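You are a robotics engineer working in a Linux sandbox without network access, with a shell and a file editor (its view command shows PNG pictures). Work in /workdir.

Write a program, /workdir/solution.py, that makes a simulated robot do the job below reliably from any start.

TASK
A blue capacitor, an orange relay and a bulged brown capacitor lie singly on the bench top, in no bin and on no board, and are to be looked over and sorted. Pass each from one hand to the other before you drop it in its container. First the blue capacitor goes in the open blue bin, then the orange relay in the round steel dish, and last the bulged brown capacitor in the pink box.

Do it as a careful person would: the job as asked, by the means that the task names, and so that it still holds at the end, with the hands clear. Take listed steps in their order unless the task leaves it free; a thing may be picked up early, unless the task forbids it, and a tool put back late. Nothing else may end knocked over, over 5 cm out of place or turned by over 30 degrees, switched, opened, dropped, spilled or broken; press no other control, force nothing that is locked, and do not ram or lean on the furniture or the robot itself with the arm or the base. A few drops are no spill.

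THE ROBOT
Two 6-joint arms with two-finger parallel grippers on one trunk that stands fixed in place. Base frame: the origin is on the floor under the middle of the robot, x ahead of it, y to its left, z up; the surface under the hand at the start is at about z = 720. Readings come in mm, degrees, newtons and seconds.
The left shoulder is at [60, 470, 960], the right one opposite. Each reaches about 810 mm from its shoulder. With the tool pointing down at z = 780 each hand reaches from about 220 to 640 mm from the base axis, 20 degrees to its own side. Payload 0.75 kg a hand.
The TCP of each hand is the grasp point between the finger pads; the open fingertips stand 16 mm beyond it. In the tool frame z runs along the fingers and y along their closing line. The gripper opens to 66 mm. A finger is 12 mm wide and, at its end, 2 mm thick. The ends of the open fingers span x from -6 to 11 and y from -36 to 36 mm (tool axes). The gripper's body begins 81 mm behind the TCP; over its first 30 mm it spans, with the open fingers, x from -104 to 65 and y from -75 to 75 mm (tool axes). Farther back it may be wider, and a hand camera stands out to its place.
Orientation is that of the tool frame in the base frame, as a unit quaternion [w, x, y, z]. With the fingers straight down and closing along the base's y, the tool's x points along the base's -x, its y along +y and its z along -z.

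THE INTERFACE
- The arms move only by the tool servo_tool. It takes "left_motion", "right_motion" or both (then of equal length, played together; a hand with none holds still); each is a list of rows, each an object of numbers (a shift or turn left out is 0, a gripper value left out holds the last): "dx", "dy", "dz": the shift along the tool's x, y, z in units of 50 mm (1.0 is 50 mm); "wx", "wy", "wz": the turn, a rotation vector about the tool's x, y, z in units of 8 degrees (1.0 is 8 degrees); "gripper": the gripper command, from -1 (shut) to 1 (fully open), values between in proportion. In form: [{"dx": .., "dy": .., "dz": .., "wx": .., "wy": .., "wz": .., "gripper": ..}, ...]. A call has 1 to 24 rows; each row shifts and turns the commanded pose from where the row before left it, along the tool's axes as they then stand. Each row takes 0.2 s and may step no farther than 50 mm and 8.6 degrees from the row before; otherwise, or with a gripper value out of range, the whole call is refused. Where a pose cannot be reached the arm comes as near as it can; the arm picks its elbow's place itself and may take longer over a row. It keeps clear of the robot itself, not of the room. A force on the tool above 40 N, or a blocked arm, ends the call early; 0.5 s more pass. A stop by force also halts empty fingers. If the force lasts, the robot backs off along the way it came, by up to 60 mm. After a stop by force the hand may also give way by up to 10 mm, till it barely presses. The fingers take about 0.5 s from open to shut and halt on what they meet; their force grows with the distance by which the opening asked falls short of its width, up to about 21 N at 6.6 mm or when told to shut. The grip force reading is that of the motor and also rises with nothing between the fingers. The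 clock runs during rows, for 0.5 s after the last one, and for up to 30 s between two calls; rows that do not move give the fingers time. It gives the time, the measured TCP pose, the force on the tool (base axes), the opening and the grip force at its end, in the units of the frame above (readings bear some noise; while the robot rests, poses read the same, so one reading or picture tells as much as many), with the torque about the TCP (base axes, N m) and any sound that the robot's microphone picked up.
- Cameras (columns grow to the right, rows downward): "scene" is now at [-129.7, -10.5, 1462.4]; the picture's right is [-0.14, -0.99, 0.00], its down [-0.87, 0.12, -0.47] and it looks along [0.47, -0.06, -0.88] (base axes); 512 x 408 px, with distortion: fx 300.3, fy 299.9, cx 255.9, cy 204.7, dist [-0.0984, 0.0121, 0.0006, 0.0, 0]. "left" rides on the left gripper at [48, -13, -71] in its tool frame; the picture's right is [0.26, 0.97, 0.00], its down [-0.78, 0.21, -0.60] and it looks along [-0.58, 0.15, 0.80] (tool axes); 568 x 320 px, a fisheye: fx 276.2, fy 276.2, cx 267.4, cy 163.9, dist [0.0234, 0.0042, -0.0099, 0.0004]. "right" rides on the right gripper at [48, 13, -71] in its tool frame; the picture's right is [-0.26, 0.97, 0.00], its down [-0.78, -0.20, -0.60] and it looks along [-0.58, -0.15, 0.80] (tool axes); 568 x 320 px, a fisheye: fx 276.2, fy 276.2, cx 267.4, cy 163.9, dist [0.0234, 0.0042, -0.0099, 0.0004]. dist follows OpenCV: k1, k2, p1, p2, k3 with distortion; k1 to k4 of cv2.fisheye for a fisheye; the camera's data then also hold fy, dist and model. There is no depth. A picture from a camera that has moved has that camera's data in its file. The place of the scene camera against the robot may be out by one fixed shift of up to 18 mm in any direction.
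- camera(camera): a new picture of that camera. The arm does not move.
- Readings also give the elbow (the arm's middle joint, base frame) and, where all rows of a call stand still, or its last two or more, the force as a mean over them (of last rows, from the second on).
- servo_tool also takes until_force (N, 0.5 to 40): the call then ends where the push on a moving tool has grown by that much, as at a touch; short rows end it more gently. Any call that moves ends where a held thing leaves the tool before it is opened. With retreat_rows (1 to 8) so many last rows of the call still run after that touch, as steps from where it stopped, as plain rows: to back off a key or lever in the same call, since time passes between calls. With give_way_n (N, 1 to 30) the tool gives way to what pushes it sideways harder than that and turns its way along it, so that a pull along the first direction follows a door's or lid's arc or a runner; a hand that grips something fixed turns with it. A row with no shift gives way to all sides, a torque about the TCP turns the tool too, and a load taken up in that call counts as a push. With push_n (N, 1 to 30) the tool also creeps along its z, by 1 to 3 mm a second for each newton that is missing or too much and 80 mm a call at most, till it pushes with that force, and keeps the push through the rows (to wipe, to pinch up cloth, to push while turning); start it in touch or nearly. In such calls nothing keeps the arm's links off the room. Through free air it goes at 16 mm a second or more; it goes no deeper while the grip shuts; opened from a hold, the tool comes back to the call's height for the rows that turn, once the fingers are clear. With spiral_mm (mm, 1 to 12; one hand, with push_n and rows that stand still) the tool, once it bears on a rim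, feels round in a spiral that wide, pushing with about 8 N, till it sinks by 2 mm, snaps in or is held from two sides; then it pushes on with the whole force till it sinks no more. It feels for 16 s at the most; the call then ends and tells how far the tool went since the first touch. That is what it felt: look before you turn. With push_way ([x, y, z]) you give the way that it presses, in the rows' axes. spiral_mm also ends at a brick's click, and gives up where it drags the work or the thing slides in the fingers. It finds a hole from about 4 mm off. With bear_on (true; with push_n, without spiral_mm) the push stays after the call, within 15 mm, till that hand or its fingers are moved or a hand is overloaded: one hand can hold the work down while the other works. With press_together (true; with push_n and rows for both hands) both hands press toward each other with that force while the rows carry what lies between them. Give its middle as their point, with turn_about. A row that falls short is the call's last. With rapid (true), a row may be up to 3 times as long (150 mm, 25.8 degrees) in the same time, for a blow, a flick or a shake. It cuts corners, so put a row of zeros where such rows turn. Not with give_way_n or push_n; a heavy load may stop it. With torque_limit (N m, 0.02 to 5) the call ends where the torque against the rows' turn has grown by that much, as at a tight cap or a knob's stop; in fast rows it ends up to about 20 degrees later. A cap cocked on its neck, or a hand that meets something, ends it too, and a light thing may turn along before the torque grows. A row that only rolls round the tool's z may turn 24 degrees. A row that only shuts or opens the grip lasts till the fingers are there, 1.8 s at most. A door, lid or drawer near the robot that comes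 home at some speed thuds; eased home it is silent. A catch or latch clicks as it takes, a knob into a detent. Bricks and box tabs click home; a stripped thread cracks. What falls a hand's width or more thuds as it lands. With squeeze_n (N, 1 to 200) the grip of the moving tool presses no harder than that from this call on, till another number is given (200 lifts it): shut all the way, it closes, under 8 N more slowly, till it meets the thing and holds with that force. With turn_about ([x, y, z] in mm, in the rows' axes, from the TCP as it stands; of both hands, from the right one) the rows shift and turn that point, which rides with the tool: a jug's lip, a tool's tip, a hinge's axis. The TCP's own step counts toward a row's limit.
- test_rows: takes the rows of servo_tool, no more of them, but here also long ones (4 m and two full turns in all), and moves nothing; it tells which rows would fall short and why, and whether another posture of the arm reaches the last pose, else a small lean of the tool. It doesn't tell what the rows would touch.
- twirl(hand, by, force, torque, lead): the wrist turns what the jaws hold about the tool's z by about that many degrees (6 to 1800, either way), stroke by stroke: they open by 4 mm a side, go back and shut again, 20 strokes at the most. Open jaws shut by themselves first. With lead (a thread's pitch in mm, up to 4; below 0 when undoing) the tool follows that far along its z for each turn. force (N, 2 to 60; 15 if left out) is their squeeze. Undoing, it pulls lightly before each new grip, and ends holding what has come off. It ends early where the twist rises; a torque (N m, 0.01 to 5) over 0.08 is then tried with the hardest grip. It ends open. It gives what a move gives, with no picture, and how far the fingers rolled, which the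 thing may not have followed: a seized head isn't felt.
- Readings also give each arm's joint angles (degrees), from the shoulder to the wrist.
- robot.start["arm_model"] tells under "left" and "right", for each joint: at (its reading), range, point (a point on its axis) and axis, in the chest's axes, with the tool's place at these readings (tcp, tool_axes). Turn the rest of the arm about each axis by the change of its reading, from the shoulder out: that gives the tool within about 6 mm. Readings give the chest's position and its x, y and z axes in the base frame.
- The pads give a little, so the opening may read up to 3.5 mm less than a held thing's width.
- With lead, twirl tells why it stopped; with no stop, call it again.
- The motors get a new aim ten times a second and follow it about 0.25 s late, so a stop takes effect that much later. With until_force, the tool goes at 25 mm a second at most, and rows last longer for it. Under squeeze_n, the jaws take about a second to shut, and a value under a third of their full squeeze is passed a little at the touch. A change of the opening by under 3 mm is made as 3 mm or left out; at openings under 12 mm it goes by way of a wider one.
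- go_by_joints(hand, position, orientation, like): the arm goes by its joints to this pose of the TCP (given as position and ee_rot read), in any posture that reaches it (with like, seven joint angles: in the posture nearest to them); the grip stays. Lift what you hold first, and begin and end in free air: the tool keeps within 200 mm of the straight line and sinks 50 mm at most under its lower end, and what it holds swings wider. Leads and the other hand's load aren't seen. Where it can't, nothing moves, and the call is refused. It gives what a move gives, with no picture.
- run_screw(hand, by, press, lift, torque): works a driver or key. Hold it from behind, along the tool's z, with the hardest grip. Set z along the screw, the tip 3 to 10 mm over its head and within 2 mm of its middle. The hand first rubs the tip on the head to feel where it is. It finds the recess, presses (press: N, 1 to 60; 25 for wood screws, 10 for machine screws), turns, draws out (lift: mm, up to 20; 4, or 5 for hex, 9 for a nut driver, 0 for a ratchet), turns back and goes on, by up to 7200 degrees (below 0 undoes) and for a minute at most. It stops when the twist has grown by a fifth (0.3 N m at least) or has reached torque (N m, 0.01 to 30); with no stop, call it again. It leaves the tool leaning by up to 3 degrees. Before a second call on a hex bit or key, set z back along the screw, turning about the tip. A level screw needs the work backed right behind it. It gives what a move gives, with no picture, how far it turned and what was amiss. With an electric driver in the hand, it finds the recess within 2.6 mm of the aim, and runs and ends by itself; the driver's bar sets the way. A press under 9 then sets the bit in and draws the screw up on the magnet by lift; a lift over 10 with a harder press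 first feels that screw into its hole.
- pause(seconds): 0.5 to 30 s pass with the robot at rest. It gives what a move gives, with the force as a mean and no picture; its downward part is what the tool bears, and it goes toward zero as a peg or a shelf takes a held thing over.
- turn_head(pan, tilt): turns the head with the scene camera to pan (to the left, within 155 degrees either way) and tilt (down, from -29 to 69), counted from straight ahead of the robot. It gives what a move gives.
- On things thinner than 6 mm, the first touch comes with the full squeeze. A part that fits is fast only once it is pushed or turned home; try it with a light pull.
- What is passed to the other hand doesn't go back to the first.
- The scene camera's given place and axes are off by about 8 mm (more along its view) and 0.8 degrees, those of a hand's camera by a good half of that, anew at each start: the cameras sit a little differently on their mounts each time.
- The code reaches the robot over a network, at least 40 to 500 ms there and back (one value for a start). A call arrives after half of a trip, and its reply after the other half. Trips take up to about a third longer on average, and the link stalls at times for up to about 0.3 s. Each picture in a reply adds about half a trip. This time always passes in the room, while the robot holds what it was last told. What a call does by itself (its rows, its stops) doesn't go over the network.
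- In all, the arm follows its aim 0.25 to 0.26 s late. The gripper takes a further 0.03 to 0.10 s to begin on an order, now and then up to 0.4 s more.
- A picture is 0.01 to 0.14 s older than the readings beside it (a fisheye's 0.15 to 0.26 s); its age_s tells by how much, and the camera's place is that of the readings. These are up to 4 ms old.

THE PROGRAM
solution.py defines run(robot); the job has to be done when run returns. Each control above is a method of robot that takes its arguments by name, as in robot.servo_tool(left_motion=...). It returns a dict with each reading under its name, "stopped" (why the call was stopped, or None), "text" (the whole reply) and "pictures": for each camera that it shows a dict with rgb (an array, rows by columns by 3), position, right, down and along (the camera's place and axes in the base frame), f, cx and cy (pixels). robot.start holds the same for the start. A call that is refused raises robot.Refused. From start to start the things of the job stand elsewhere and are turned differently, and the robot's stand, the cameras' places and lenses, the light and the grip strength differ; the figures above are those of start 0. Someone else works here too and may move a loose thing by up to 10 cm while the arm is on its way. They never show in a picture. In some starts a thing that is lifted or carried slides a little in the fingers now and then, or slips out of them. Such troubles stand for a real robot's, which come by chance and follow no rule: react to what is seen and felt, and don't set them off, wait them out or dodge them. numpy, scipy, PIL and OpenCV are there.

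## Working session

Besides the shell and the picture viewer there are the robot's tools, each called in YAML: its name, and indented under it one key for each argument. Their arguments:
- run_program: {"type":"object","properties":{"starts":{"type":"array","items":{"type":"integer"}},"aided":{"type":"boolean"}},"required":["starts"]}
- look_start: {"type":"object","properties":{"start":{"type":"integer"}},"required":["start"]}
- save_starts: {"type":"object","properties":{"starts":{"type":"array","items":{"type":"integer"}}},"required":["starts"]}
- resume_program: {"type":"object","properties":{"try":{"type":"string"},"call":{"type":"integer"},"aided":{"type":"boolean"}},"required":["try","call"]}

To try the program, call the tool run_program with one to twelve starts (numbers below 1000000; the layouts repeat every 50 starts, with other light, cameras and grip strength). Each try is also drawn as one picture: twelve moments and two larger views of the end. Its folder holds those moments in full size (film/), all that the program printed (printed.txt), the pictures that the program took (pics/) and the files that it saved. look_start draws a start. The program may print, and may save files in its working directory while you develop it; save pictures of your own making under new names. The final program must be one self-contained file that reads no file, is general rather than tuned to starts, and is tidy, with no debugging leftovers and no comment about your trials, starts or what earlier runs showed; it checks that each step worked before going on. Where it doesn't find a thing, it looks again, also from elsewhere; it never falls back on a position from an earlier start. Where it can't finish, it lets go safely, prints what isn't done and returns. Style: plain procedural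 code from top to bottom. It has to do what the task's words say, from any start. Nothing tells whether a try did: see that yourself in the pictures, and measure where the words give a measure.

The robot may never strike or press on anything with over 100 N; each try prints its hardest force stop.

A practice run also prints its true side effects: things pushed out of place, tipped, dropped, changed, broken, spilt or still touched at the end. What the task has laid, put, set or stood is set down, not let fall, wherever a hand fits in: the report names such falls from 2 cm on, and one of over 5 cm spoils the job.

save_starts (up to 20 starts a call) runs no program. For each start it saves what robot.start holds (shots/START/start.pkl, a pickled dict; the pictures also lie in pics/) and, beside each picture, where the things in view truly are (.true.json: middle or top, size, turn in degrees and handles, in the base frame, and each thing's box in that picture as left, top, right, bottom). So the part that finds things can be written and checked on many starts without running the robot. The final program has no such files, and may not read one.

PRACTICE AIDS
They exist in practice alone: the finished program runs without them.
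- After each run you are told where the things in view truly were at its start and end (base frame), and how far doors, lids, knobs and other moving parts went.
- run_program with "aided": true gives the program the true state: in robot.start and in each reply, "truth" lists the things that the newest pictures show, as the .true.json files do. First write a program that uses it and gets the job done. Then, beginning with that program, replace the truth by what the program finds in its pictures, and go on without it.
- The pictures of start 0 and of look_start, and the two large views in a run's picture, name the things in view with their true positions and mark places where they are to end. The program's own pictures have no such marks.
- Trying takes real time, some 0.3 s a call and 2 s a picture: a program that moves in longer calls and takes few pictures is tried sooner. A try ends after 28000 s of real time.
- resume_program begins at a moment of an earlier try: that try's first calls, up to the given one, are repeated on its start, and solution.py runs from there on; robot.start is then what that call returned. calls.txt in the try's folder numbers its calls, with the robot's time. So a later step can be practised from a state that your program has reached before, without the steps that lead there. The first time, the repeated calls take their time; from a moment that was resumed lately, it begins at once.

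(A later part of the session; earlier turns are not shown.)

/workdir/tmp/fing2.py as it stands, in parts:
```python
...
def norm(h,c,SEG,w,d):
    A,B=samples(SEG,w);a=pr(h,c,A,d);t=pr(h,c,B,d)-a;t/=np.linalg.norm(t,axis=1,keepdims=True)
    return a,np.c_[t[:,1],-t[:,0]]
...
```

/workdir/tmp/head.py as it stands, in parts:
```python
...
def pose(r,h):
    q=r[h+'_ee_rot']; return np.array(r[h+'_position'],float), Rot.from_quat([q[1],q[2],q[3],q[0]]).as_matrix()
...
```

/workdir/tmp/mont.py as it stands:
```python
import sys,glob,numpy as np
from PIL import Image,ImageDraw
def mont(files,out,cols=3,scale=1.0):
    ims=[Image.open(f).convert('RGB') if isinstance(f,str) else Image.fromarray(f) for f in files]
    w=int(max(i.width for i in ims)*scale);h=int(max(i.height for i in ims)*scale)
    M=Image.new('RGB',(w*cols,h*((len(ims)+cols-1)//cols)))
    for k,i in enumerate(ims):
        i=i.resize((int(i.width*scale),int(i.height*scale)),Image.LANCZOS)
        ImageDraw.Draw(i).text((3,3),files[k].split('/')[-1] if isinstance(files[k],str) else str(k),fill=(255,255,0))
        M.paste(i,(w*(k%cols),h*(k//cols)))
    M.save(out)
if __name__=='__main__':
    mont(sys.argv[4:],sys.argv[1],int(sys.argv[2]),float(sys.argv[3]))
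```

View /workdir/start0/pics/000_scene.png

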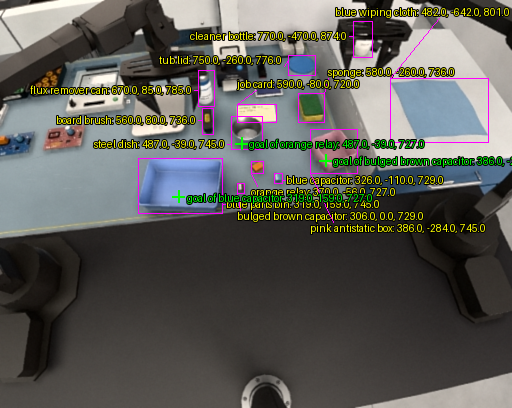

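```bash
cd /workdir; ls shots/0 shots/0/pics runs/007_start3 runs/007_start3/pics | head -80; cat shots/0/pics/*scene*.true.json | head -c 4000; python tmp/mont.py tmp/a.png 3 1.0 shots/{1,2,4,5,6,7}/pics/*scene.png; nproc
```

```text
runs/007_start3:
calls.txt
film
film.png
log.pkl
pics
printed.txt
solution.py

runs/007_start3/pics:
000_left.json
000_left.png
000_right.json
000_right.png
000_scene.json
000_scene.png
014_right.json
014_right.png
021_right.json
021_right.png
026_right.json
026_right.png
028_right.json
028_right.png
031_right.json
031_right.png
035_right.json
035_right.png
042_left.json
042_left.png
046_left.json
046_left.png
053_left.json
053_left.png
061_left.json
061_left.png
062_right.json
062_right.png
063_scene.json
063_scene.png
065_left.json
065_left.png
067_left.json
067_left.png
069_left.json
069_left.png
074_left.json
074_left.png
081_left.json
081_left.png
088_left.json
088_left.png
093_left.json
093_left.png
104_right.json
104_right.png
111_right.json
111_right.png
119_right.json
119_right.png
122_right.json
122_right.png
124_right.json
124_right.png
133_right.json
133_right.png
137_left.json
137_left.png
141_left.json
141_left.png
146_left.json
146_left.png
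153_left.json
153_left.png
154_right.json
154_right.png
155_scene.json
155_scene.png
157_left.json
157_left.png
{"time_s": 0.0, "things": [{"name": "blue capacitor", "centre": [326.0, -110.0, 729.0], "size": [18.0, 18.0, 28.0], "yaw": -90.0, "tilt": 90, "foot_top_z": [718.0, 740.0], "box": [274, 173, 282, 183]}, {"name": "blue parts bin", "centre": [319.0, 159.0, 745.0], "size": [210.0, 150.0, 50.0], "yaw": 80.0, "tilt": 0, "foot_top_z": [720.0, 770.0], "box": [138, 158, 222, 213]}, {"name": "orange relay", "centre": [370.0, -56.0, 727.0], "size": [29.0, 15.0, 24.0], "yaw": -60.0, "tilt": 90, "foot_top_z": [720.0, 735.0], "box": [251, 161, 263, 173]}, {"name": "steel dish", "centre": [487.0, -39.0, 745.0], "size": [92.0, 90.0, 50.0], "yaw": 67.0, "tilt": 0, "foot_top_z": [720.0, 770.0], "box": [231, 116, 262, 149]}, {"name": "bulged brown capacitor", "centre": [306.0, 0.0, 729.0], "size": [18.0, 18.0, 28.0], "yaw": -90.0, "tilt": 90, "foot_top_z": [718.0, 740.0], "box": [237, 183, 244, 193]}, {"name": "pink antistatic box", "centre": [386.0, -284.0, 745.0], "size": [100.0, 100.0, 50.0], "yaw": -72.0, "tilt": 0, "foot_top_z": [720.0, 770.0], "box": [310, 129, 357, 173]}, {"name": "sponge", "centre": [580.0, -260.0, 736.0], "corners": [[625.0, -290.0, 749.0], [625.0, -230.0, 723.0], [535.0, -230.0, 723.0], [535.0, -290.0, 723.0]], "top_z": 752.0, "box": [298, 93, 324, 122]}, {"name": "board brush", "centre": [560.0, 80.0, 736.0], "size": [90.0, 28.0, 32.0], "yaw": 0.0, "tilt": 0, "foot_top_z": [720.0, 752.0], "box": [202, 108, 213, 134]}, {"name": "parts scale tare button", "centre": [554.0, 185.0, 739.0], "handles": [[554.0, 185.0, 741.0]], "moves": "slides", "axis": [0.0, 0.0, -1.0], "now": -0.0, "shut_open": [0.0, 2.0]}, {"name": "flux remover spray button", "centre": [670.0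, 85.0, 862.0], "handles": [[670.0, 85.0, 869.0]], "moves": "slides", "axis": [0.0, 0.0, -1.0], "now": -0.0, "shut_open": [0.0, 3.0]}, {"name": "red bottle cap", "centre": [770.0, -470.0, 943.0], "size": [30.0, 30.0, 16.0], "yaw": -90.0, "tilt": 0, "foot_top_z": [935.0, 951.0]}, {"name": "blue wiping cloth", "centre": [482.0, -642.0, 801.0], "corners": [[596.0, -762.0, 801.0], [601.0, -523.0, 801.0], [359.0, -516.0, 801.0], [355.0, -755.0, 802.0]], "top_z": 803.0, "own_corners": [[359.0, -516.0, 801.0], [355.0, -755.0, 802.0], [596.0, -762.0, 801.0], [601.0, -523.0, 801.0]], "lies_open": 1.0, "box": [390, 78, 488, 142]}, {"name": "job card", "centre": [590.0, -80.0, 720.0], "size": [127.0, 76.0, 0.0], "yaw": -93.0, "tilt": 0, "foot_top_z": [720.0, 720.0], "box": [237, 104, 276, 122]}, {"name": "flux remover can", "centre": [670.0, 85.0, 785.0], "size": [52.0, 52.0, 130.0], "yaw": -90.0, "tilt": 0, "foot_top_z": [720.0, 850.0], "box": [198, 70, 214, 106]}, {"name": "tub lid", "centre": [750.0, -260.0, 776.0], "size": [96.0, 96.0, 10.0], "yaw": -90.0, "tilt": 0, "foot_top_z": [771.0, 781.0], "box": [288, 55, 315, 75]}, {"name": "cleaner bottle", "centre": [770.0, -470.0, 874.0], "size": [56.0, 56.0, 148.0], "yaw": -90.0, "tilt": 0, "foot_top_z": [800.0, 948.0], "box": [353, 21, 372, 57]}]}2
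```

View /workdir/tmp/a.png

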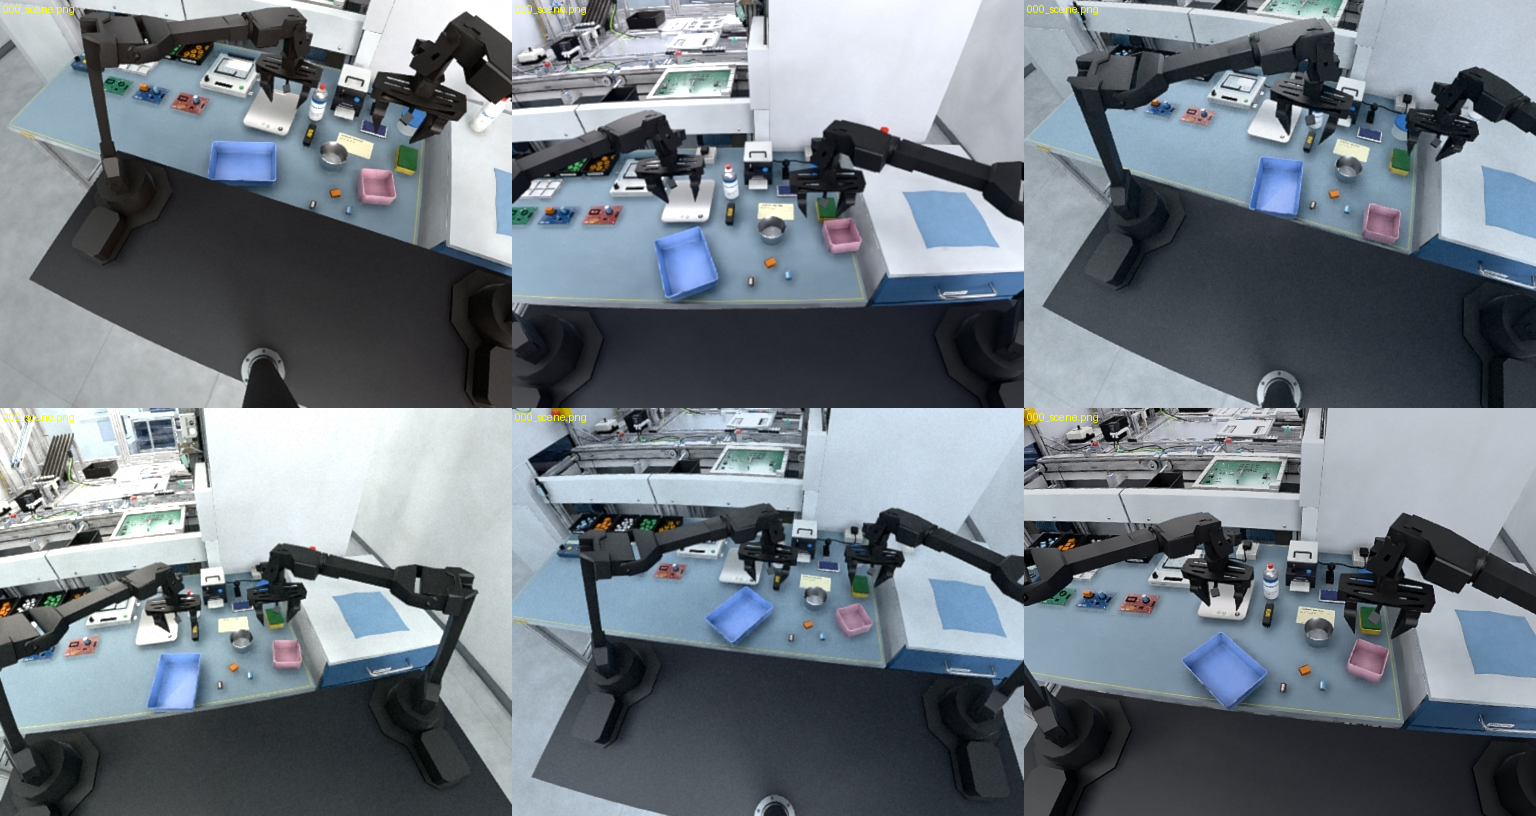

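```bash
cd /workdir; cat > tmp/lay.py <<'E'
import json,glob,pickle,numpy as np
for s in range(30):
    T={t['name']:t for f in glob.glob(f'shots/{s}/pics/*.true.json') for t in json.load(open(f))['things']}
    o=[]
    for n in ['blue capacitor','orange relay','bulged brown capacitor','blue parts bin','steel dish','pink antistatic box']:
        t=T.get(n); o.append('%4d,%4d,%4d'%(t['centre'][0],t['centre'][1],t['yaw']) if t else '      -       ')
    st=pickle.load(open(f'shots/{s}/start.pkl','rb'))
    print(s,' | '.join(o), np.round(st['left_position']).astype(int), np.round(st['right_position']).astype(int))
E
python tmp/lay.py; python - <<'E'
import pickle
st=pickle.load(open('/workdir/shots/3/start.pkl','rb'))
print(st.keys()); print({k:v for k,v in st['pictures']['left'].items() if k!='rgb'}); print(st['arm_model']['left'])
E
```

```text
0  326,-110, -90 |  370, -56, -60 |  306,   0, -90 |  319, 159,  80 |  487, -39,  67 |  386,-284, -72 [ 335  113 1025] [ 416 -301 1016]
1  276,-110, -90 |  320, -56, -60 |  256,   0, -90 |  311, 250, 108 |  440, -15, -97 |  376,-170, 105 [387 158 981] [ 272 -101 1078]
2  326, -60, -90 |  370,  -6, -60 |  306,  50, -90 |  359, 247,-157 |  479, -13, -38 |  456,-237,  97 [392 213 996] [ 331 -126 1005]
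3  326,-110, -90 |  370, -56, -60 |  306,   0, -90 |  341, 186,-110 |  471, -65,  -6 |  424,-191, 178 [326 139 990] [ 327 -135  992]
4  326, -60, -90 |  370,  -6, -60 |  306,  50, -90 |  324, 177,-170 |  470, -30,  28 |  297,-168,  91 [ 273   96 1065] [ 376 -183  997]
5  326, -60, -90 |  370,  -6, -60 |  306,  50, -90 |  333, 195, 171 |  469, -50, 122 |  378,-207, -10 [394 139 956] [ 328 -134 1008]
6  326,-110, -90 |  370, -56, -60 |  306,   0, -90 |  365, 196, 145 |  479, -76, -84 |  398,-218, 115 [343  90 987] [ 375 -184  979]
7  326, -60, -90 |  370,  -6, -60 |  306,  50, -90 |  330, 222,  53 |  498, -38, -84 |  411,-187, -19 [368 199 992] [ 265 -119 1067]
8  276, -60, -90 |  320,  -6, -60 |  256,  50, -90 |  319, 295,  72 |  415,   8,  18 |  318,-226, -16 [ 362  211 1039] [ 274  -94 1059]
9  276,-110, -90 |  320, -56, -60 |  256,   0, -90 |  312, 158, 120 |  410, -53,  88 |  360,-265,  91 [344  83 999] [ 362 -209 1038]
10  276,-110, -90 |  320, -56, -60 |  256,   0, -90 |  346, 170,-102 |  410, -56,  91 |  390,-217,-134 [ 269  109 1076] [ 361 -210 1045]
11  276, -60, -90 |  320,  -6, -60 |  256,  50, -90 |  322, 250, 162 |  421,  45, 177 |  387,-166, -35 [ 422  278 1042] [ 327 -134  998]
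12  276,-110, -90 |  320, -56, -60 |  256,   0, -90 |  309, 227,  84 |  414, -74,  51 |  323,-251,  19 [ 330  130 1013] [ 359 -215  977]
13  276,-160, -90 |  320,-106, -60 |  256, -50, -90 |  331, 114, 174 |  444, -81, -97 |  356,-249,-170 [ 286   54 1055] [ 363 -207 1049]
14  326,-110, -90 |  370, -56, -60 |  306,   0, -90 |  379, 224, -82 |  489, -29,  95 |  417,-239, 131 [340  98 988] [ 271 -103 1060]
15  276,-110, -90 |  320, -56, -60 |  256,   0, -90 |  310, 218,-116 |  426,  -5,  91 |  372,-190, 108 [ 320  151 1067] [ 394 -140  956]
16  326,-110, -90 |  370, -56, -60 |  306,   0, -90 |  381, 166, -78 |  485, -73,  25 |  367,-261, 132 [ 334  117 1047] [ 340 -244 1083]
17  326,-160, -90 |  370,-106, -60 |  306, -50, -90 |  311, 143,  90 |  462,-138,  73 |  329,-332,-102 [ 288   37 1084] [ 409 -379 1003]
18  326, -60, -90 |  370,  -6, -60 |  306,  50, -90 |  348, 213,  62 |  479,  -6, 179 |  328,-195,  84 [ 330  128 1013] [ 266 -116 1074]
19  276,-160, -90 |  320,-106, -60 |  256, -50, -90 |  323, 118, -29 |  402,-128, -97 |  319,-279,  85 [ 351   47 1022] [ 397 -322 1081]
20  326, -60, -90 |  370,  -6, -60 |  306,  50, -90 |  323, 196,   0 |  477,  -7, -34 |  345,-159, 112 [ 313  166 1083] [ 331 -125  995]
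21  326,-110, -90 |  370, -56, -60 |  306,   0, -90 |  360, 267,-124 |  484, -74, -95 |  345,-246, -16 [ 280   76 1060] [ 385 -235 1037]
22  326,-110, -90 |  370, -56, -60 |  306,   0, -90 |  361, 163,  29 |  468, -29,-157 |  335,-257, -13 [ 284   60 1076] [ 315 -163 1085]
23  276,-110, -90 |  320, -56, -60 |  256,   0, -90 |  307, 164, -76 |  436, -34,  14 |  414,-199, -87 [ 321  149 1041] [ 328 -133 1015]
24  326, -60, -90 |  370,  -6, -60 |  306,  50, -90 |  340, 283,-160 |  464, -46, -76 |  377,-233, 154 [ 327  136 1002] [ 325 -140 1023]
25  326, -60, -90 |  370,  -6, -60 |  306,  50, -90 |  355, 190,  27 |  481, -20,-117 |  332,-231, -92 [340  97 992] [ 327 -134 1018]
26  326, -60, -90 |  370,  -6, -60 |  306,  50, -90 |  308, 232,  78 |  458, -52,-101 |  322,-176, -22 [ 271  104 1068] [ 386 -159  956]
27  276,-110, -90 |  320, -56, -60 |  256,   0, -90 |  311, 217, -15 |  394,  43,  96 |  402,-186, 151 [ 375  186 1008] [ 381 -173  984]
28  276,-160, -90 |  320,-106, -60 |  256, -50, -90 |  314, 161,  92 |  410, -48,  -7 |  398,-287, 132 [ 282   71 1052] [ 364 -206 1032]
29  276,-160, -90 |  320,-106, -60 |  256, -50, -90 |  329, 180, -34 |  395,-171,  89 |  353,-294, -10 [ 350   50 1009] [ 372 -311 1016]
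dict_keys(['stopped', 'text', 't', 'left_position', 'left_ee_rot', 'left_wrist_force', 'left_wrist_torque', 'left_opening', 'left_grip_force', 'left_joint angles', 'left_elbow', 'right_position', 'right_ee_rot', 'right_wrist_force', 'right_wrist_torque', 'right_opening', 'right_grip_force', 'right_joint angles', 'right_elbow', 'chest position', 'chest axes', 'head pan, tilt', 'pictures', 'arm_model'])
{'position': array([ 277.7,  124.8, 1060.6]), 'right': array([-0.2541,  0.9671,  0.0096]), 'down': array([0.7808, 0.1993, 0.5922]), 'along': array([ 0.5708,  0.1579, -0.8058]), 'f': 276.2, 'cx': 267.4, 'cy': 163.9, 'fy': 276.2, 'dist': array([ 0.0234,  0.0042, -0.0099,  0.0004]), 'model': 'fisheye', 'age_s': 0.214}
{'at': [51.23, 13.99, 0.0, 85.06, -0.01, 81.62, 51.14], 'range': [[-175.0, 175.0], [-104.0, 70.0], [0.0, 0.0], [2.0, 178.0], [-175.0, 175.0], [-105.0, 126.0], [-175.0, 175.0]], 'point': [[60.0, 470.0, -48.0], [60.0, 470.0, 0.0], [60.0, 470.0, 0.0], [141.6, 368.4, 276.7], [265.3, 214.4, 245.3], [327.1, 137.4, 229.5], [326.3, 138.4, 124.8]], 'axis': [[0.0, 0.0, -1.0], [0.7797, 0.6262, 0.0], [0.0, 0.0, 0.0], [0.7797, 0.6262, 0.0], [-0.6184, 0.77, 0.1573], [0.7797, 0.6261, 0.0002], [0.0072, -0.0093, 0.9999]], 'slides': [False, False, False, False, False, False, False], 'tcp': [325.7, 139.3, 29.8], 'tool_axes': [[-1.0, 0.0008, 0.0064], [0.0008, 1.0, 0.0093], [-0.0064, 0.0093, -0.9999]]}
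```

```bash
cd /workdir; mkdir -p old; cp src/* old/; rm src/x1.py
cat > src/a_base.py <<'E'
"""Sorts three parts into their containers, passing each from one hand to the other on the way.

Lengths are in mm and places in the base frame unless a comment says otherwise.
A pose is a place and a matrix whose columns are the axes.
"""
import cv2
import numpy as np
from scipy.ndimage import map_coordinates
from scipy.optimize import least_squares
from scipy.spatial.transform import Rotation

JOBS = (("blue capacitor", "blue bin"), ("orange relay", "steel dish"), ("brown capacitor", "pink box"))

UP = np.array([0.0, 0.0, 1.0])
BENCH_Z, FLOOR_Z, RIM_Z = 720.0, 724.0, 770.0
TRAVEL_Z, SURVEY_Z = 825.0, 935.0
WORK_AREA = np.array([[150.0, -480.0], [640.0, 480.0]])

HANDS = ("left", "right")
OTHER = {"left": "right", "right": "left"}
SIDE = {"left": 1.0, "right": -1.0}
UPPER_ARM, FOREARM, TOOL_LENGTH = 305.9, 300.0, 200.0
WIDE = 66.0
TIP = np.array([2.5, 0.0, 15.5])    # midway between the fingertips, in the tool frame

# For waist, lean, elbow bend, forearm roll, wrist pitch and tool roll: the range that is used,
# half the dead band that friction gives the joint, and how far it sags.
JOINT_RANGE = np.radians([[-130, 130], [-60, 79.5], [28, 150], [-165, 165], [12, 120], [-165, 165]])
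JOINT_PLAY = np.radians([0.12, 0.95, 0.45, 0.10, 0.25, 0.15])
JOINT_SAG = np.radians([0.0, 1.3, 0.4, 0.0, 0.0, 0.0])

# A finger in the tool frame, y counted from its pad: the edges that its camera sees against
# the room, and its cross sections as z, least x, greatest x and thickness.
FINGER_EDGES = np.array([[[13.35, 10.96, -6.22], [8.81, 2.02, 15.56]],
                         [[6.03, -0.07, 15.33], [1.55, -0.15, 15.16]],
                         [[-1.72, 0.11, 12.44], [-14.93, 3.75, -24.22]]])
FINGER_SECTIONS = np.array([[15.5, -1, 9, 2], [-6, -8.5, 13.5, 11], [-28, -17, 19, 21],
                            [-40, -20, 27, 28], [-55, -20, 32, 30], [-80, -22, 24, 32]])

state = {}


# ---------------------------------------------------------------- geometry

def unit(vector):
    vector = np.asarray(vector, float)
    return vector / np.linalg.norm(vector, axis=-1, keepdims=True)


def turn(rotvec):
    return Rotation.from_rotvec(rotvec).as_matrix()


def turn_between(start, end):
    """The rotation vector from one frame to another, in the first one's axes."""
    return Rotation.from_matrix(start.T @ end).as_rotvec()


def heading(angle):
    return np.array([np.cos(angle), np.sin(angle), 0.0])


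def at_height(place, z):
    return np.array([place[0], place[1], z])


def apart(one, other):
    """The distance between two places as seen from above."""
    return np.linalg.norm(one[:2] - other[:2])


def circle(radius, count=32):
    angles = np.arange(count) * 2 * np.pi / count
    return radius * np.c_[np.cos(angles), np.sin(angles)]


def rectangle(length, width):
    return np.array([[-1, -1], [1, -1], [1, 1], [-1, 1]]) * [length / 2, width / 2]


def tool_axes(along, closing):
    """The tool frame with its fingers along one direction, closing as near as can be along the other."""
    z = unit(along)
    y = unit(closing - z * (z @ closing))
    return np.column_stack([np.cross(y, z), y, z])


def facing(angle):
    """The tool frame that points down, with its camera looking toward this heading."""
    return tool_axes(-UP, heading(angle + np.pi / 2))


def finger_points(width, spacing=4.0):
    """Points on the corners and backs of each of the two fingers, in the tool frame."""
    z = np.arange(FINGER_SECTIONS[-1, 0], TIP[2] + spacing, spacing).clip(max=TIP[2])
    low, high, thick = (np.interp(z, FINGER_SECTIONS[::-1, 0], FINGER_SECTIONS[::-1, k]) for k in (1, 2, 3))
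    corners = (low, 0 * z), (high, 0 * z), (low, thick), (high, thick), ((low + high) / 2, thick)
    finger = np.vstack([np.c_[x, y + width / 2, z] for x, y in corners])
    return np.array([finger, finger * [1, -1, 1]])


# ---------------------------------------------------------------- the arms

def tool_pose(hand):
    """Where the readings put the middle of the fingertips, and the tool's axes."""
    reading = state["reading"]
    w, x, y, z = reading[hand + "_ee_rot"]
    axes = Rotation.from_quat([x, y, z, w]).as_matrix()
    return reading[hand + "_position"] + axes @ TIP, axes


def opening(hand):
    return state["reading"][hand + "_opening"]


def forward(hand, angles):
    upper = turn(angles[0] * UP) @ turn([0, angles[1], 0])
    fore = upper @ turn([0, angles[2], 0])
    axes = fore @ Rotation.from_euler("ZYZ", angles[3:]).as_matrix()
    wrist = state["shoulder"][hand] + UPPER_ARM * upper[:, 2] + FOREARM * fore[:, 2]
    return wrist + axes @ (TIP + TOOL_LENGTH * UP), axes


def posture(hand, tip, axes):
    """The joint angles, elbow up, that put the fingertips at this pose."""
    wrist = tip - axes @ (TIP + TOOL_LENGTH * UP) - state["shoulder"][hand]
    span = np.linalg.norm(wrist)
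    bend = np.arccos(np.clip((span ** 2 - UPPER_ARM ** 2 - FOREARM ** 2) / (2 * UPPER_ARM * FOREARM), -1, 1))
    lean = np.arccos(wrist[2] / span) - np.arctan2(FOREARM * np.sin(bend), UPPER_ARM + FOREARM * np.cos(bend))
    waist = np.arctan2(wrist[1], wrist[0])
    fore = turn(waist * UP) @ turn([0, lean + bend, 0])
    return np.r_[waist, lean, bend, Rotation.from_matrix(fore.T @ axes).as_euler("ZYZ")]


def reachable(hand, tip, axes, slack=0.0):
    angles = posture(hand, tip, axes)
    return bool(np.all((angles > JOINT_RANGE[:, 0] - slack) & (angles < JOINT_RANGE[:, 1] + slack)))


def leaned_to_reach(hand, tips, axes, most=30):
    """The axes leaned outward by as little as lets the hand reach all these places, or None."""
    outward = unit(at_height(tips[0] - state["shoulder"][hand], 0))
    for degrees in range(0, most + 1, 3):
        leaned = turn(np.cross(outward, UP) * np.radians(degrees)) @ axes
        if all(reachable(hand, tip, leaned) for tip in tips):
            return leaned
    return None


def route(hand, start, end, stride):
    """Poses along a straight line, turning the way the joints would, so that none runs into its stop."""
    first, last = posture(hand, *start), posture(hand, *end)
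    count = int(max(1, np.ceil(np.linalg.norm(end[0] - start[0]) / stride)))
    while True:
        poses = [(start[0] + share * (end[0] - start[0]), forward(hand, first + share * (last - first))[1])
                 for share in np.linspace(0, 1, count + 1)]
        if max(np.linalg.norm(turn_between(a[1], b[1])) for a, b in zip(poses, poses[1:])) < np.radians(8):
            return poses
        count += 1


def row_between(start, end):
    shift = start[1].T @ (end[0] - end[1] @ TIP - start[0]) + TIP
    values = np.r_[shift / 50, np.degrees(turn_between(start[1], end[1])) / 8]
    return dict(zip(("dx", "dy", "dz", "wx", "wy", "wz"), map(float, values)))


def servo(hand, rows):
    """Plays the rows; tells whether they ran to their end."""
    state["reading"] = state["robot"].servo_tool(**{hand + "_motion": rows})
    if state["reading"]["stopped"]:
        state["aim"][hand] = tool_pose(hand)
    return not state["reading"]["stopped"]


def joint_lag(hand):
    """How far each joint rests from its command."""
    lag = posture(hand, *tool_pose(hand)) - posture(hand, *state["aim"][hand])
    return np.clip(lag, JOINT_SAG - np.radians(3), JOINT_SAG + np.radians(3))


def move(hand, tip, axes, stride=35.0):
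    """One straight move, aimed beyond the goal by what sag and friction will hold each joint back."""
    if not reachable(hand, tip, axes, slack=np.radians(8)):
        return False
    before, goal = (posture(hand, *pose) for pose in route(hand, tool_pose(hand), (tip, axes), 40)[-2:])
    way = np.sign(goal - before) * (np.abs(goal - before) > np.radians(0.08))
    aim = forward(hand, goal - np.where(way != 0, state["sag"][hand] - way * JOINT_PLAY, joint_lag(hand)))
    poses = route(hand, state["aim"][hand], aim, stride) + [aim]
    rows = [row_between(start, end) for start, end in zip(poses, poses[1:])]
    if not all(servo(hand, rows[first:first + 24]) for first in range(0, len(rows), 24)):
        return False
    state["aim"][hand] = aim
    sag = np.where(way != 0, joint_lag(hand) + way * JOINT_PLAY, state["sag"][hand])
    state["sag"][hand] = np.clip(sag, JOINT_SAG - np.radians(1.8), JOINT_SAG + np.radians(1.8))
    return True


def settle(hand, tip, axes, within=1.5, stride=35.0, tries=4):
    """Moves until the readings put the fingertips at the goal; fails if something holds them off it."""
    for _ in range(tries):
        if not move(hand, tip, axes, stride):
            return False
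        if np.linalg.norm(tool_pose(hand)[0] - tip) < within:
            break
    return np.linalg.norm(tool_pose(hand)[0] - tip) < within + 4


def rise(hand):
    """Draws the hand back along its fingers until they are well above the containers."""
    tip, axes = tool_pose(hand)
    if tip[2] > TRAVEL_Z - 15:
        return True
    clear = tip + axes[:, 2] * (TRAVEL_Z - tip[2]) / min(axes[2, 2], -0.7)
    return move(hand, clear, axes, stride=20.0)


def travel(hand, tip, axes):
    """Crosses over the containers to a pose above them."""
    if not rise(hand):
        return False
    if apart(tip, tool_pose(hand)[0]) > 40 and tip[2] < TRAVEL_Z - 15:
        above = tip + axes[:, 2] * (TRAVEL_Z - tip[2]) / axes[2, 2]
        return move(hand, above, axes) and move(hand, tip, axes)
    return move(hand, tip, axes)


def park_pose(hand):
    return np.array([300.0, 370 * SIDE[hand], SURVEY_Z]), facing(0)


def park(hand):
    """Takes the hand aside, the last of the way by its joints, which makes its command known exactly."""
    tip, axes = park_pose(hand)
    if np.linalg.norm(tool_pose(hand)[0] - tip) < 30:
        return
    travel(hand, tip, axes)
    aim = forward(hand, posture(hand, tip, axes) - JOINT_SAG)
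    x, y, z, w = Rotation.from_matrix(aim[1]).as_quat().tolist()
    try:
        state["reading"] = state["robot"].go_by_joints(
            hand=hand, position=(aim[0] - aim[1] @ TIP).tolist(), orientation=[w, x, y, z])
    except state["robot"].Refused:
        return
    state["aim"][hand] = tool_pose(hand) if state["reading"]["stopped"] else aim
    state["sag"][hand] = JOINT_SAG.copy()


def grip(hand, width):
    servo(hand, [{"gripper": float(np.clip(2 * width / WIDE - 1, -1, 1))}])


def holding(hand):
    """Whether fingers that were told to shut are kept apart by a part."""
    return 9 < opening(hand) < 40
E
cat > tmp/k1.py <<'E'
import pickle,numpy as np
exec(open('/workdir/src/a_base.py').read())
np.set_printoptions(precision=2,suppress=True,linewidth=170)
L=pickle.load(open('/workdir/runs/007_start3/log.pkl','rb'))
st=L[0]['reply']
state['shoulder']={h:np.add(st['chest position'],st['arm_model'][h]['point'][1]) for h in HANDS}
seen=[]
for e in L:
    r=e['reply']
    if 'left_position' not in r: continue
    state['reading']=r
    for h in HANDS:
        q=np.degrees(posture(h,*tool_pose(h))); j=np.array(r[h+'_joint angles'])[[0,1,3,4,5,6]]; s=SIDE[h]
        d=q-(j*[-s,1,1,-s,1,-s]+[0,11.31,-11.31,0,0,0]); seen.append(np.r_[d,q])
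        p,a=forward(h,np.radians(q)); assert np.linalg.norm(p-tool_pose(h)[0])<1e-6 or q[2]<1,(q,)
seen=np.array(seen); print(np.percentile(np.abs(seen[:,:6]),[50,95,100],axis=0)); print(seen[:,6:].min(0),seen[:,6:].max(0))
print(type(st['left_position']))
E
python tmp/k1.py
```

```text
[[0.04 0.15 0.11 0.07 0.06 0.1 ]
 [0.08 1.19 2.28 0.35 1.13 0.35]
 [0.13 2.4  4.67 0.56 2.29 0.64]]
[ -52.92   14.99    0.   -122.7    36.56 -135.77] [ 55.71  80.45 115.48 121.31  86.6  153.75]
<class 'list'>
```

```bash
cd /workdir; ls runs/007_start3/pics/*.png | wc -l; python tmp/mont.py tmp/a.png 4 0.7 $(ls runs/007_start3/pics/*{left,right}.png | sort | sed -n '3,42p')
```

```text
60
```

View /workdir/tmp/a.png

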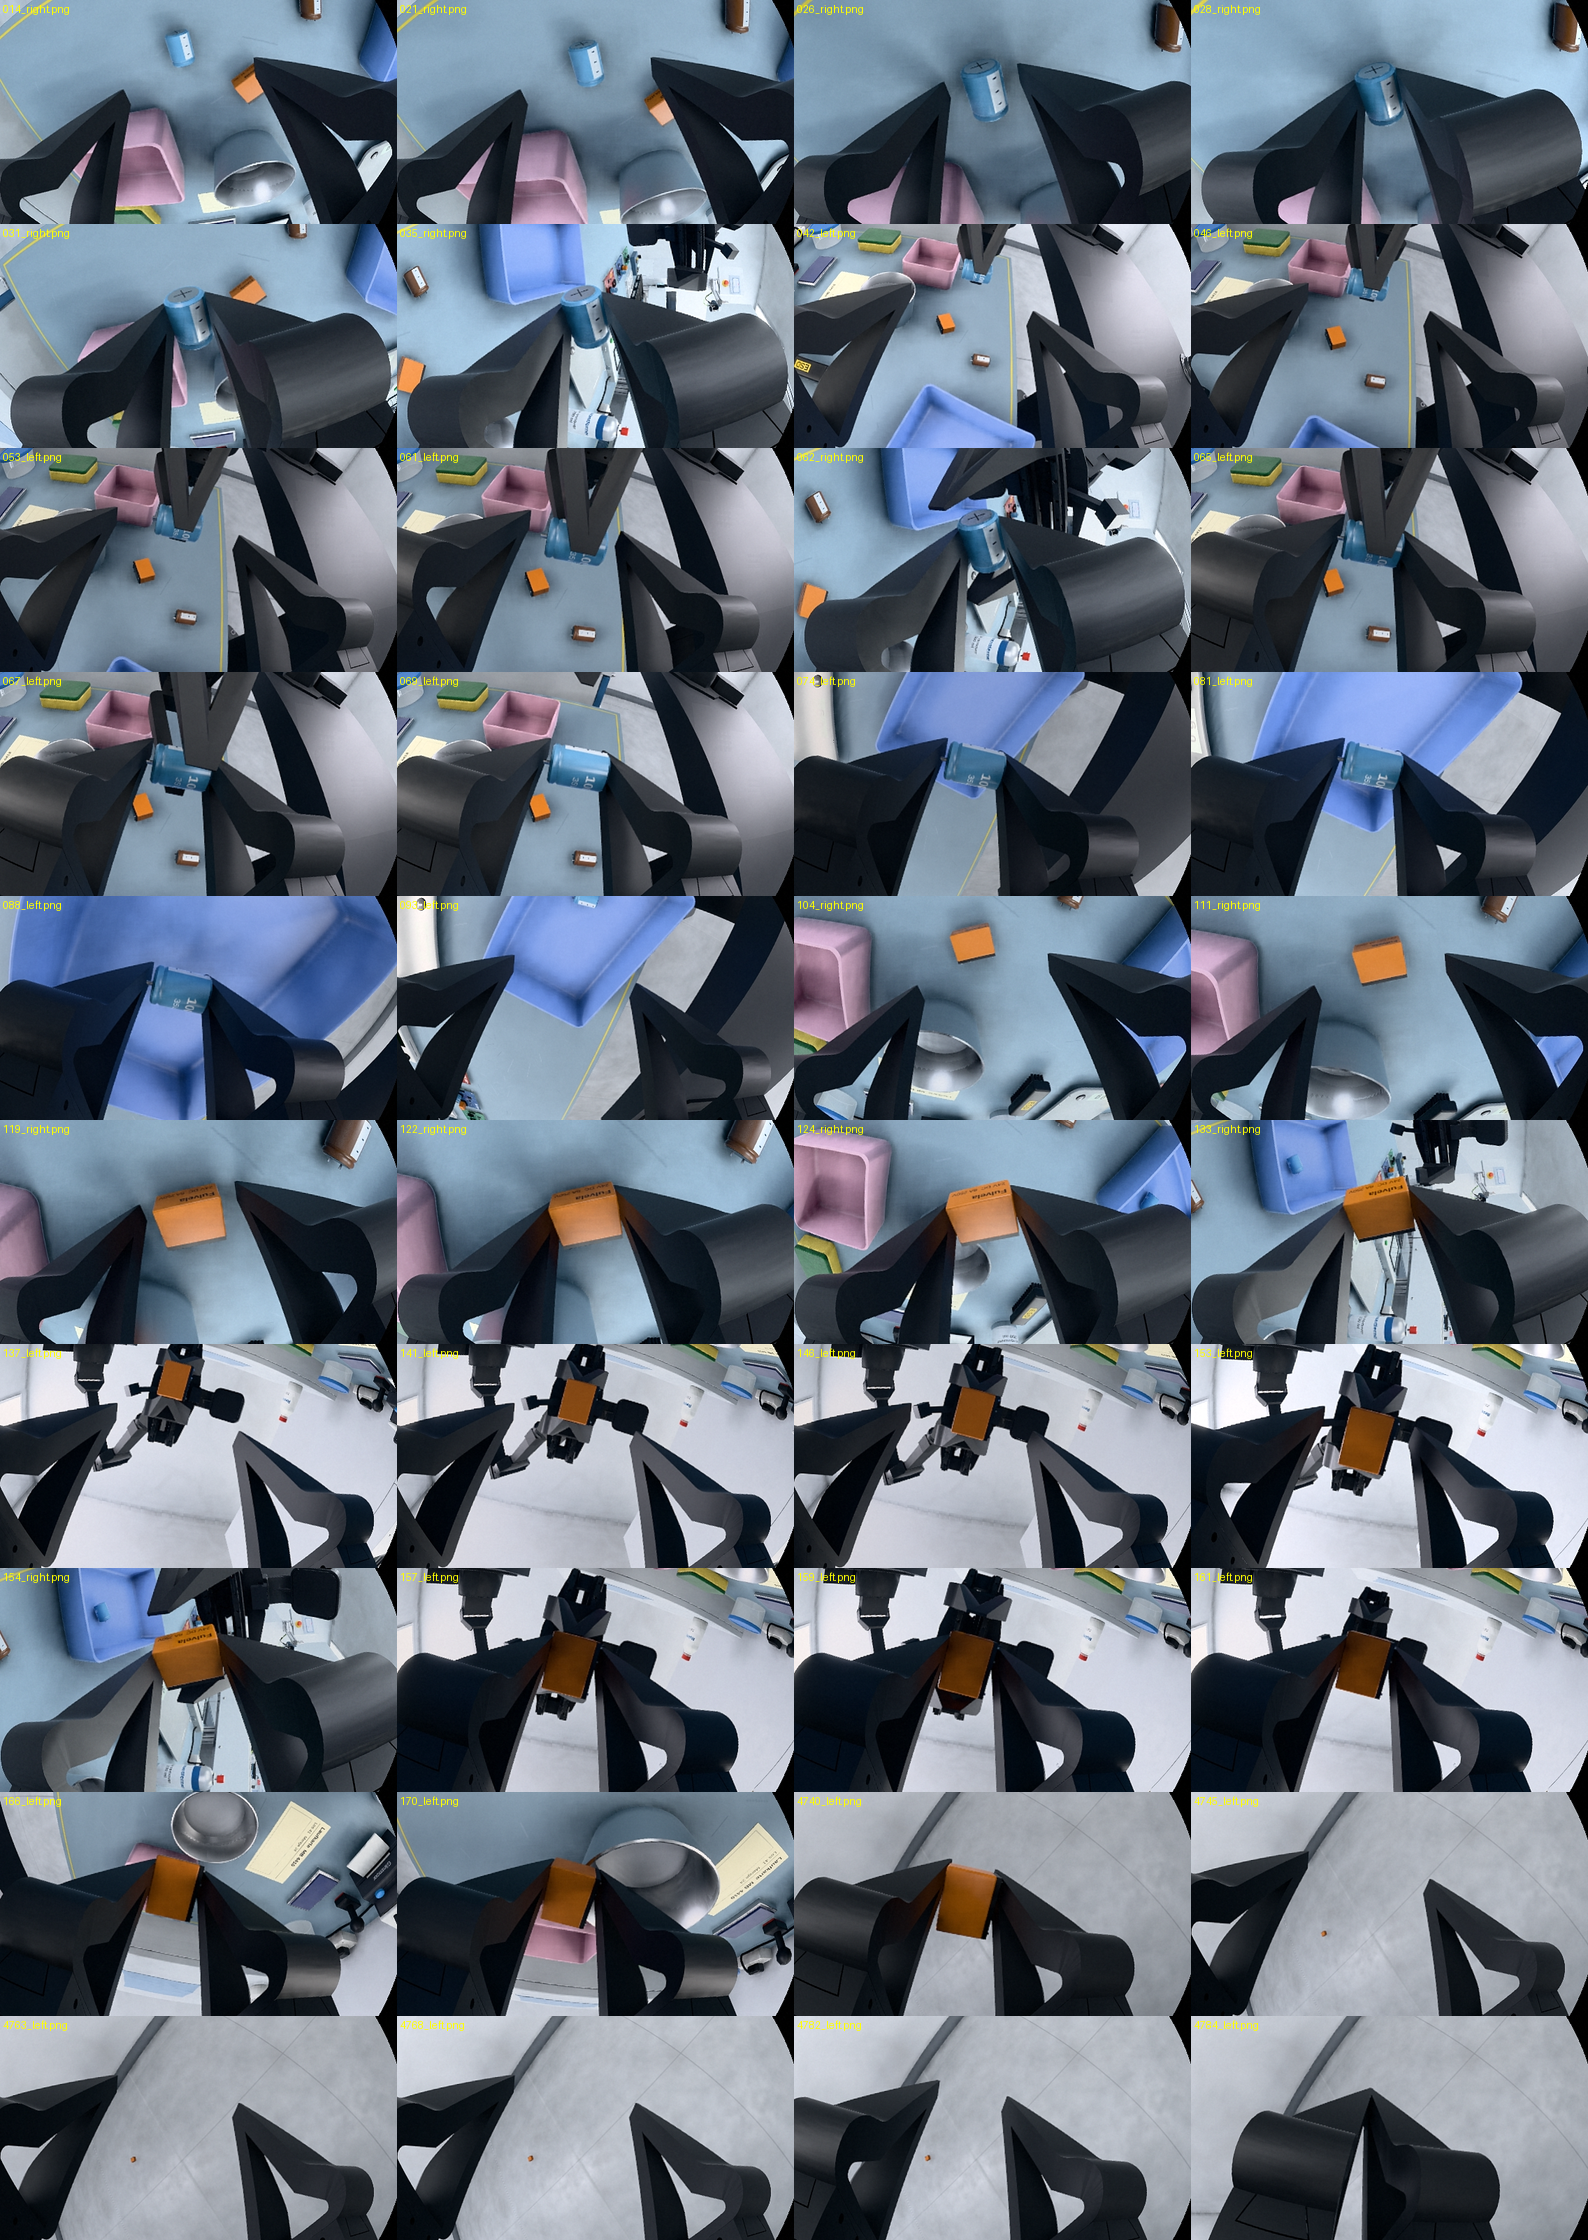

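```bash
cd /workdir; sed -i 's/305.9, 300.0, 200.0/305.9, 300.0, 199.7/' src/a_base.py; rm src/b_fit.py
cat > src/b_camera.py <<'E'


# ---------------------------------------------------------------- the hand cameras

def project(view, points):
    """The pixels at which a view shows these points."""
    x, y, z = np.moveaxis((points - view["eye"]) @ view["axes"], -1, 0)
    radius = np.hypot(x, y) + 1e-9
    angle = np.minimum(np.arctan2(radius, z), 1.4)
    scale = angle * np.polyval([*view["dist"][::-1], 1], angle ** 2) / radius
    return np.stack([view["cx"] + view["f"] * x * scale, view["cy"] + view["fy"] * y * scale], -1)


def on_level(view, pixel, z):
    """The place at this height that a pixel shows, or None if it looks too far up for that."""
    matrix = np.array([[view["f"], 0, view["cx"]], [0, view["fy"], view["cy"]], [0, 0, 1.0]])
    flat = cv2.fisheye.undistortPoints(np.reshape(pixel, (1, 1, 2)), matrix, np.array(view["dist"], float))
    line = unit(view["axes"] @ np.r_[flat[0, 0], 1])
    return view["eye"] + line * (z - view["eye"][2]) / line[2] if line[2] < -0.4 else None


def sample(image, pixels, outside="nearest"):
    return map_coordinates(image.astype(np.float32, copy=False), [pixels[..., 1], pixels[..., 0]],
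                           order=1, mode=outside)


def level_grid(low, high, cell, z):
    x, y = np.meshgrid(np.arange(low[0], high[0], cell), np.arange(low[1], high[1], cell))
    return np.stack([x, y, np.full_like(x, z)], -1)


def disc(diameter):
    size = int(diameter) // 2 * 2 + 1
    return cv2.getStructuringElement(cv2.MORPH_ELLIPSE, (size, size))


def camera_pose(picture):
    axes = np.column_stack([picture["right"], picture["down"], picture["along"]])
    return np.array(picture["position"], float), Rotation.from_matrix(axes).as_matrix()


def finger_outline(width, slide=0.0):
    """Points along the outline of both fingers in the tool frame, slid along it by a share of each edge."""
    points = []
    for side in (-1, 1):
        for (start, end), count in zip(FINGER_EDGES, (14, 5, 14)):
            edge = np.linspace(start, end, count) - side * slide * (end - start)
            points.append((edge + [0, width / 2, 0]) * [1, side, 1])
    return np.vstack(points)


def measure_mount(hand, picture):
    """Finds where the camera truly sits on the hand, by fitting the outline of the dark fingers."""
    tip, axes = tool_pose(hand)
    eye, eye_axes = camera_pose(picture)
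    given, given_axes = axes.T @ (eye - tip) + TIP, axes.T @ eye_axes
    points = finger_outline(opening(hand))

    def mount(change):
        return given + change[:3], turn(np.radians(change[3:])) @ given_axes

    def pixels(change, which=points):
        return project(dict(picture, eye=mount(change)[0], axes=mount(change)[1]), which)

    along = unit(pixels(np.zeros(6), finger_outline(opening(hand), 0.01)) - pixels(np.zeros(6)))
    outward = np.c_[along[:, 1], -along[:, 0]]
    light = cv2.GaussianBlur(picture["rgb"].max(2).astype(np.float32), (0, 0), 0.7)
    shifts = np.stack(np.meshgrid(*[np.arange(-16.0, 16.1)] * 3), -1).reshape(-1, 3)
    tried = pixels(np.zeros(6), points - shifts[:, None])
    level = np.log(light + 25)
    contrast = np.clip(sample(level, tried + 3 * outward) - sample(level, tried - 3 * outward), -1, 0.8)
    change = np.r_[shifts[contrast.mean(1).argmax()], 0, 0, 0]
    for reach in (5, 3, 2):
        edge, found = nearest_edges(-light, pixels(change), outward, reach, 14)
        change = least_squares(
            lambda c: np.r_[((pixels(c) - edge) * outward).sum(1)[found], c * [0.05, 0.05, 0.05, 1, 1, 1]],
            change, loss="soft_l1", f_scale=0.5).x
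    share = np.mean(found & (np.abs(((pixels(change) - edge) * outward).sum(1)) < 1))
    if share > state["mount"].get(hand, {"share": -1})["share"]:
        state["mount"][hand] = dict(share=share, pose=mount(change))


def nearest_edges(image, pixels, outward, reach, least):
    """Where the image falls most steeply along short lines through these pixels, and whether that is an edge."""
    steps = np.arange(-reach, reach + 0.01, 0.25)
    way = outward[:, None]
    lines = pixels[:, None] + steps[:, None] * way
    fall = sample(image, lines - way) - sample(image, lines + way)
    best = fall.argmax(1)
    return lines[np.arange(len(best)), best], (fall.max(1) > least) & (best > 0) & (best < len(steps) - 1)


def measure_mat(view):
    """The commonest hue on the bench in front of the robot, which is that of the mat."""
    pixels = project(view, level_grid((280.0, -250.0), (500.0, 300.0), 10, BENCH_Z))
    pixels = pixels[sample(view["clear"], pixels, "constant") > 0.99]
    hues = np.c_[sample(view["red"], pixels), sample(view["blue"], pixels)]
    alike = np.linalg.norm(hues[:, None] - hues, axis=-1) < 0.04
    return np.median(hues[alike[alike.sum(1).argmax()]], 0)


def make_view(hand, picture):
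    """Adds to a picture its camera's pose, where it is clear of the fingers, and its colours against the mat's."""
    tip, axes = tool_pose(hand)
    mount, mount_axes = state["mount"][hand]["pose"]
    view = dict(picture, eye=tip + axes @ (mount - TIP), axes=axes @ mount_axes)
    rgb = picture["rgb"].astype(np.float32)
    level = np.log(cv2.GaussianBlur(rgb, (0, 0), 1.0) + 4)
    fingers = np.zeros(rgb.shape[:2], np.uint8)
    for finger in finger_points(opening(hand)):
        pixels = project(view, tip + (finger - TIP) @ axes.T)
        cv2.fillConvexPoly(fingers, cv2.convexHull(pixels.astype(np.int32)), 1)
    view.update(red=level[..., 0] - level[..., 1], blue=level[..., 2] - level[..., 1],
                clear=(fingers == 0) & (level.max(2) > np.log(45)))
    if hand not in state["mat"]:
        state["mat"][hand] = measure_mat(view)
    red, blue = state["mat"][hand]
    view["red"] -= red
    view["blue"] -= blue
    view["mat"] = view["clear"] & (np.hypot(view["red"], view["blue"]) < 0.08)
    brightness = np.median(rgb[..., 1][view["mat"]]) if view["mat"].mean() > 0.03 else 150.0
    view["light"] = cv2.GaussianBlur(rgb, (0, 0), 0.7) / np.float32(brightness * np.exp([red, 0, blue]))
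    return view


def look(hand):
    picture = state["robot"].camera(camera=hand)["pictures"][hand]
    if hand not in state["mat"]:
        measure_mount(hand, picture)
    return make_view(hand, picture)


def coloured(view, name):
    """The pixels that have the hue of a thing; red and blue are log ratios to green, counted from the mat's."""
    red, blue = view["red"], view["blue"]
    if name == "blue bin":
        return (blue + 0.75 * red > 0.1) & (blue > 0.1) & (red < 0.12)
    if name == "pink box":
        return (red > 0.27) & (blue > -0.12)
    if name == "steel dish":
        return (red - 0.5 * blue > 0.085) & (red < 0.27) & (blue > -0.2) & (blue < 0.04)
    if name == "blue capacitor":
        return (red < -0.13) & (blue + 0.75 * red < 0.08)
    return (red > 0.33) & (blue < -0.22)
E
cat > src/c_find.py <<'E'


# ---------------------------------------------------------------- finding the containers

# The rim, the turn after which it looks the same, and how much outer wall shows the container's
# own colour: the dish's only mirrors the mat.
CONTAINERS = {"blue bin": dict(rim=rectangle(210, 150), period=180, wall=50),
              "steel dish": dict(rim=circle(45.5), period=1, wall=0),
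              "pink box": dict(rim=rectangle(100, 100), period=90, wall=50)}
CELL = 2.0


def rim_of(name, yaw):
    return CONTAINERS[name]["rim"] @ turn(yaw * UP)[:2, :2].T


def container_template(name, yaw, to_eye):
    """Weights for a container's silhouette on the level of its rim, and against a band round it."""
    rim = rim_of(name, yaw)
    shrink = to_eye[2] / (to_eye[2] + CONTAINERS[name]["wall"])
    corners = np.vstack([rim, to_eye[:2] + (0.93 * rim - to_eye[:2]) * shrink]) / CELL
    half = int(np.abs(corners).max()) + 7
    inside = np.zeros((2 * half + 1, 2 * half + 1), np.uint8)
    cv2.fillConvexPoly(inside, cv2.convexHull(np.int32((corners + half) * 16)), 1, shift=4)
    band = cv2.dilate(inside, disc(11)) - inside
    return np.float32(inside / inside.sum() - band / band.sum()) / 2


def find_container(view, name):
    """The best match for a container in a view, near where it was last seen, or None."""
    known = state["containers"].get(name)
    low, high = WORK_AREA if known is None else known["place"][:2] + [[-130.0], [130.0]]
    grid = level_grid(low - 120, high + 120, CELL, RIM_Z)
    allowed = ((grid[..., :2] > low) & (grid[..., :2] < high)).all(-1)
    telling = view["clear"] & ~(coloured(view, "blue capacitor") | coloured(view, "orange relay"))
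    evidence = sample(telling * (2.0 * coloured(view, name) - 1), project(view, grid), "constant")
    to_eye = (view["eye"][2] - RIM_Z) * UP
    yaws = np.radians(np.arange(0, CONTAINERS[name]["period"], 15))
    for spread in (12, 6, 0):
        matches = []
        for yaw in yaws:
            scores = np.where(allowed, cv2.filter2D(evidence, -1, container_template(name, yaw, to_eye)), -1)
            matches.append((scores.max(), scores.argmax(), yaw))
        score, index, yaw = max(matches)
        place = grid.reshape(-1, 3)[index]
        to_eye = view["eye"] - place
        yaws = yaw + np.radians([-spread, -spread / 2, 0, spread / 2, spread] if len(yaws) > 1 else [0])
    seen = cv2.filter2D(np.abs(evidence), -1, np.abs(container_template(name, yaw, to_eye))).flat[index]
    return dict(place=place, yaw=yaw, score=score, seen=seen) if score > max(0.3, 0.7 * seen) else None


def outside_rim(name, points):
    """How far points lie outside a container's rim as seen from above; less than zero inside it."""
    known = state["containers"][name]
    rim = rim_of(name, known["yaw"])
    middles = (rim + np.roll(rim, 1, 0)) / 2
    return ((points[..., :2] - known["place"][:2]) @ unit(middles).T - np.linalg.norm(middles, axis=1)).max(-1)


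def container_at(place):
    return next((name for name in state["containers"] if outside_rim(name, place) < 0), None)


# ---------------------------------------------------------------- finding the parts

def solid(ring, length, order, size, coloured_ends):
    """A part's coloured body: a prism whose length and ring lie along the axes in this order.

    Its size is that of the whole part, pins and all.
    """
    count = len(ring)
    low, high = (np.c_[np.full(count, end), ring][:, np.argsort(order)] for end in (-length / 2, length / 2))
    following = np.roll(np.arange(count), -1)
    edges, faces = [], []
    for k, n in enumerate(following):
        edges += [(low[k], low[n]), (high[k], high[n]), (low[n], high[n])]
        faces += [(k, count), (k, count + 1), (k, n)]
    return dict(size=np.array(size, float), corners=np.vstack([low, high]), edges=np.array(edges),
                faces=np.array(faces), coloured=np.r_[np.ones(count, bool), coloured_ends, coloured_ends],
                middles=np.vstack([(low + high + low[following] + high[following]) / 4, low.mean(0), high.mean(0)]))


# The ways in which each part can rest, the likeliest first; and the mix of red, green and blue that
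# is strong on it, with the range of that strength on the bench.
CAPACITOR = (solid(circle(9), 24.6, (0, 1, 2), (28, 18, 18), False),
             solid(circle(9), 24.6, (2, 0, 1), (18, 18, 28), False))
RELAY = (solid(rectangle(29, 15), 19.4, (0, 1, 2), (24, 29, 15), True),
         solid(rectangle(29, 15), 19.4, (2, 1, 0), (15, 29, 24), True),
         solid(rectangle(29, 15), 19.4, (0, 2, 1), (24, 15, 29), True))
PARTS = {"blue capacitor": dict(rests=CAPACITOR, mix=(-1, 1, 0), strength=(0.08, 1.0)),
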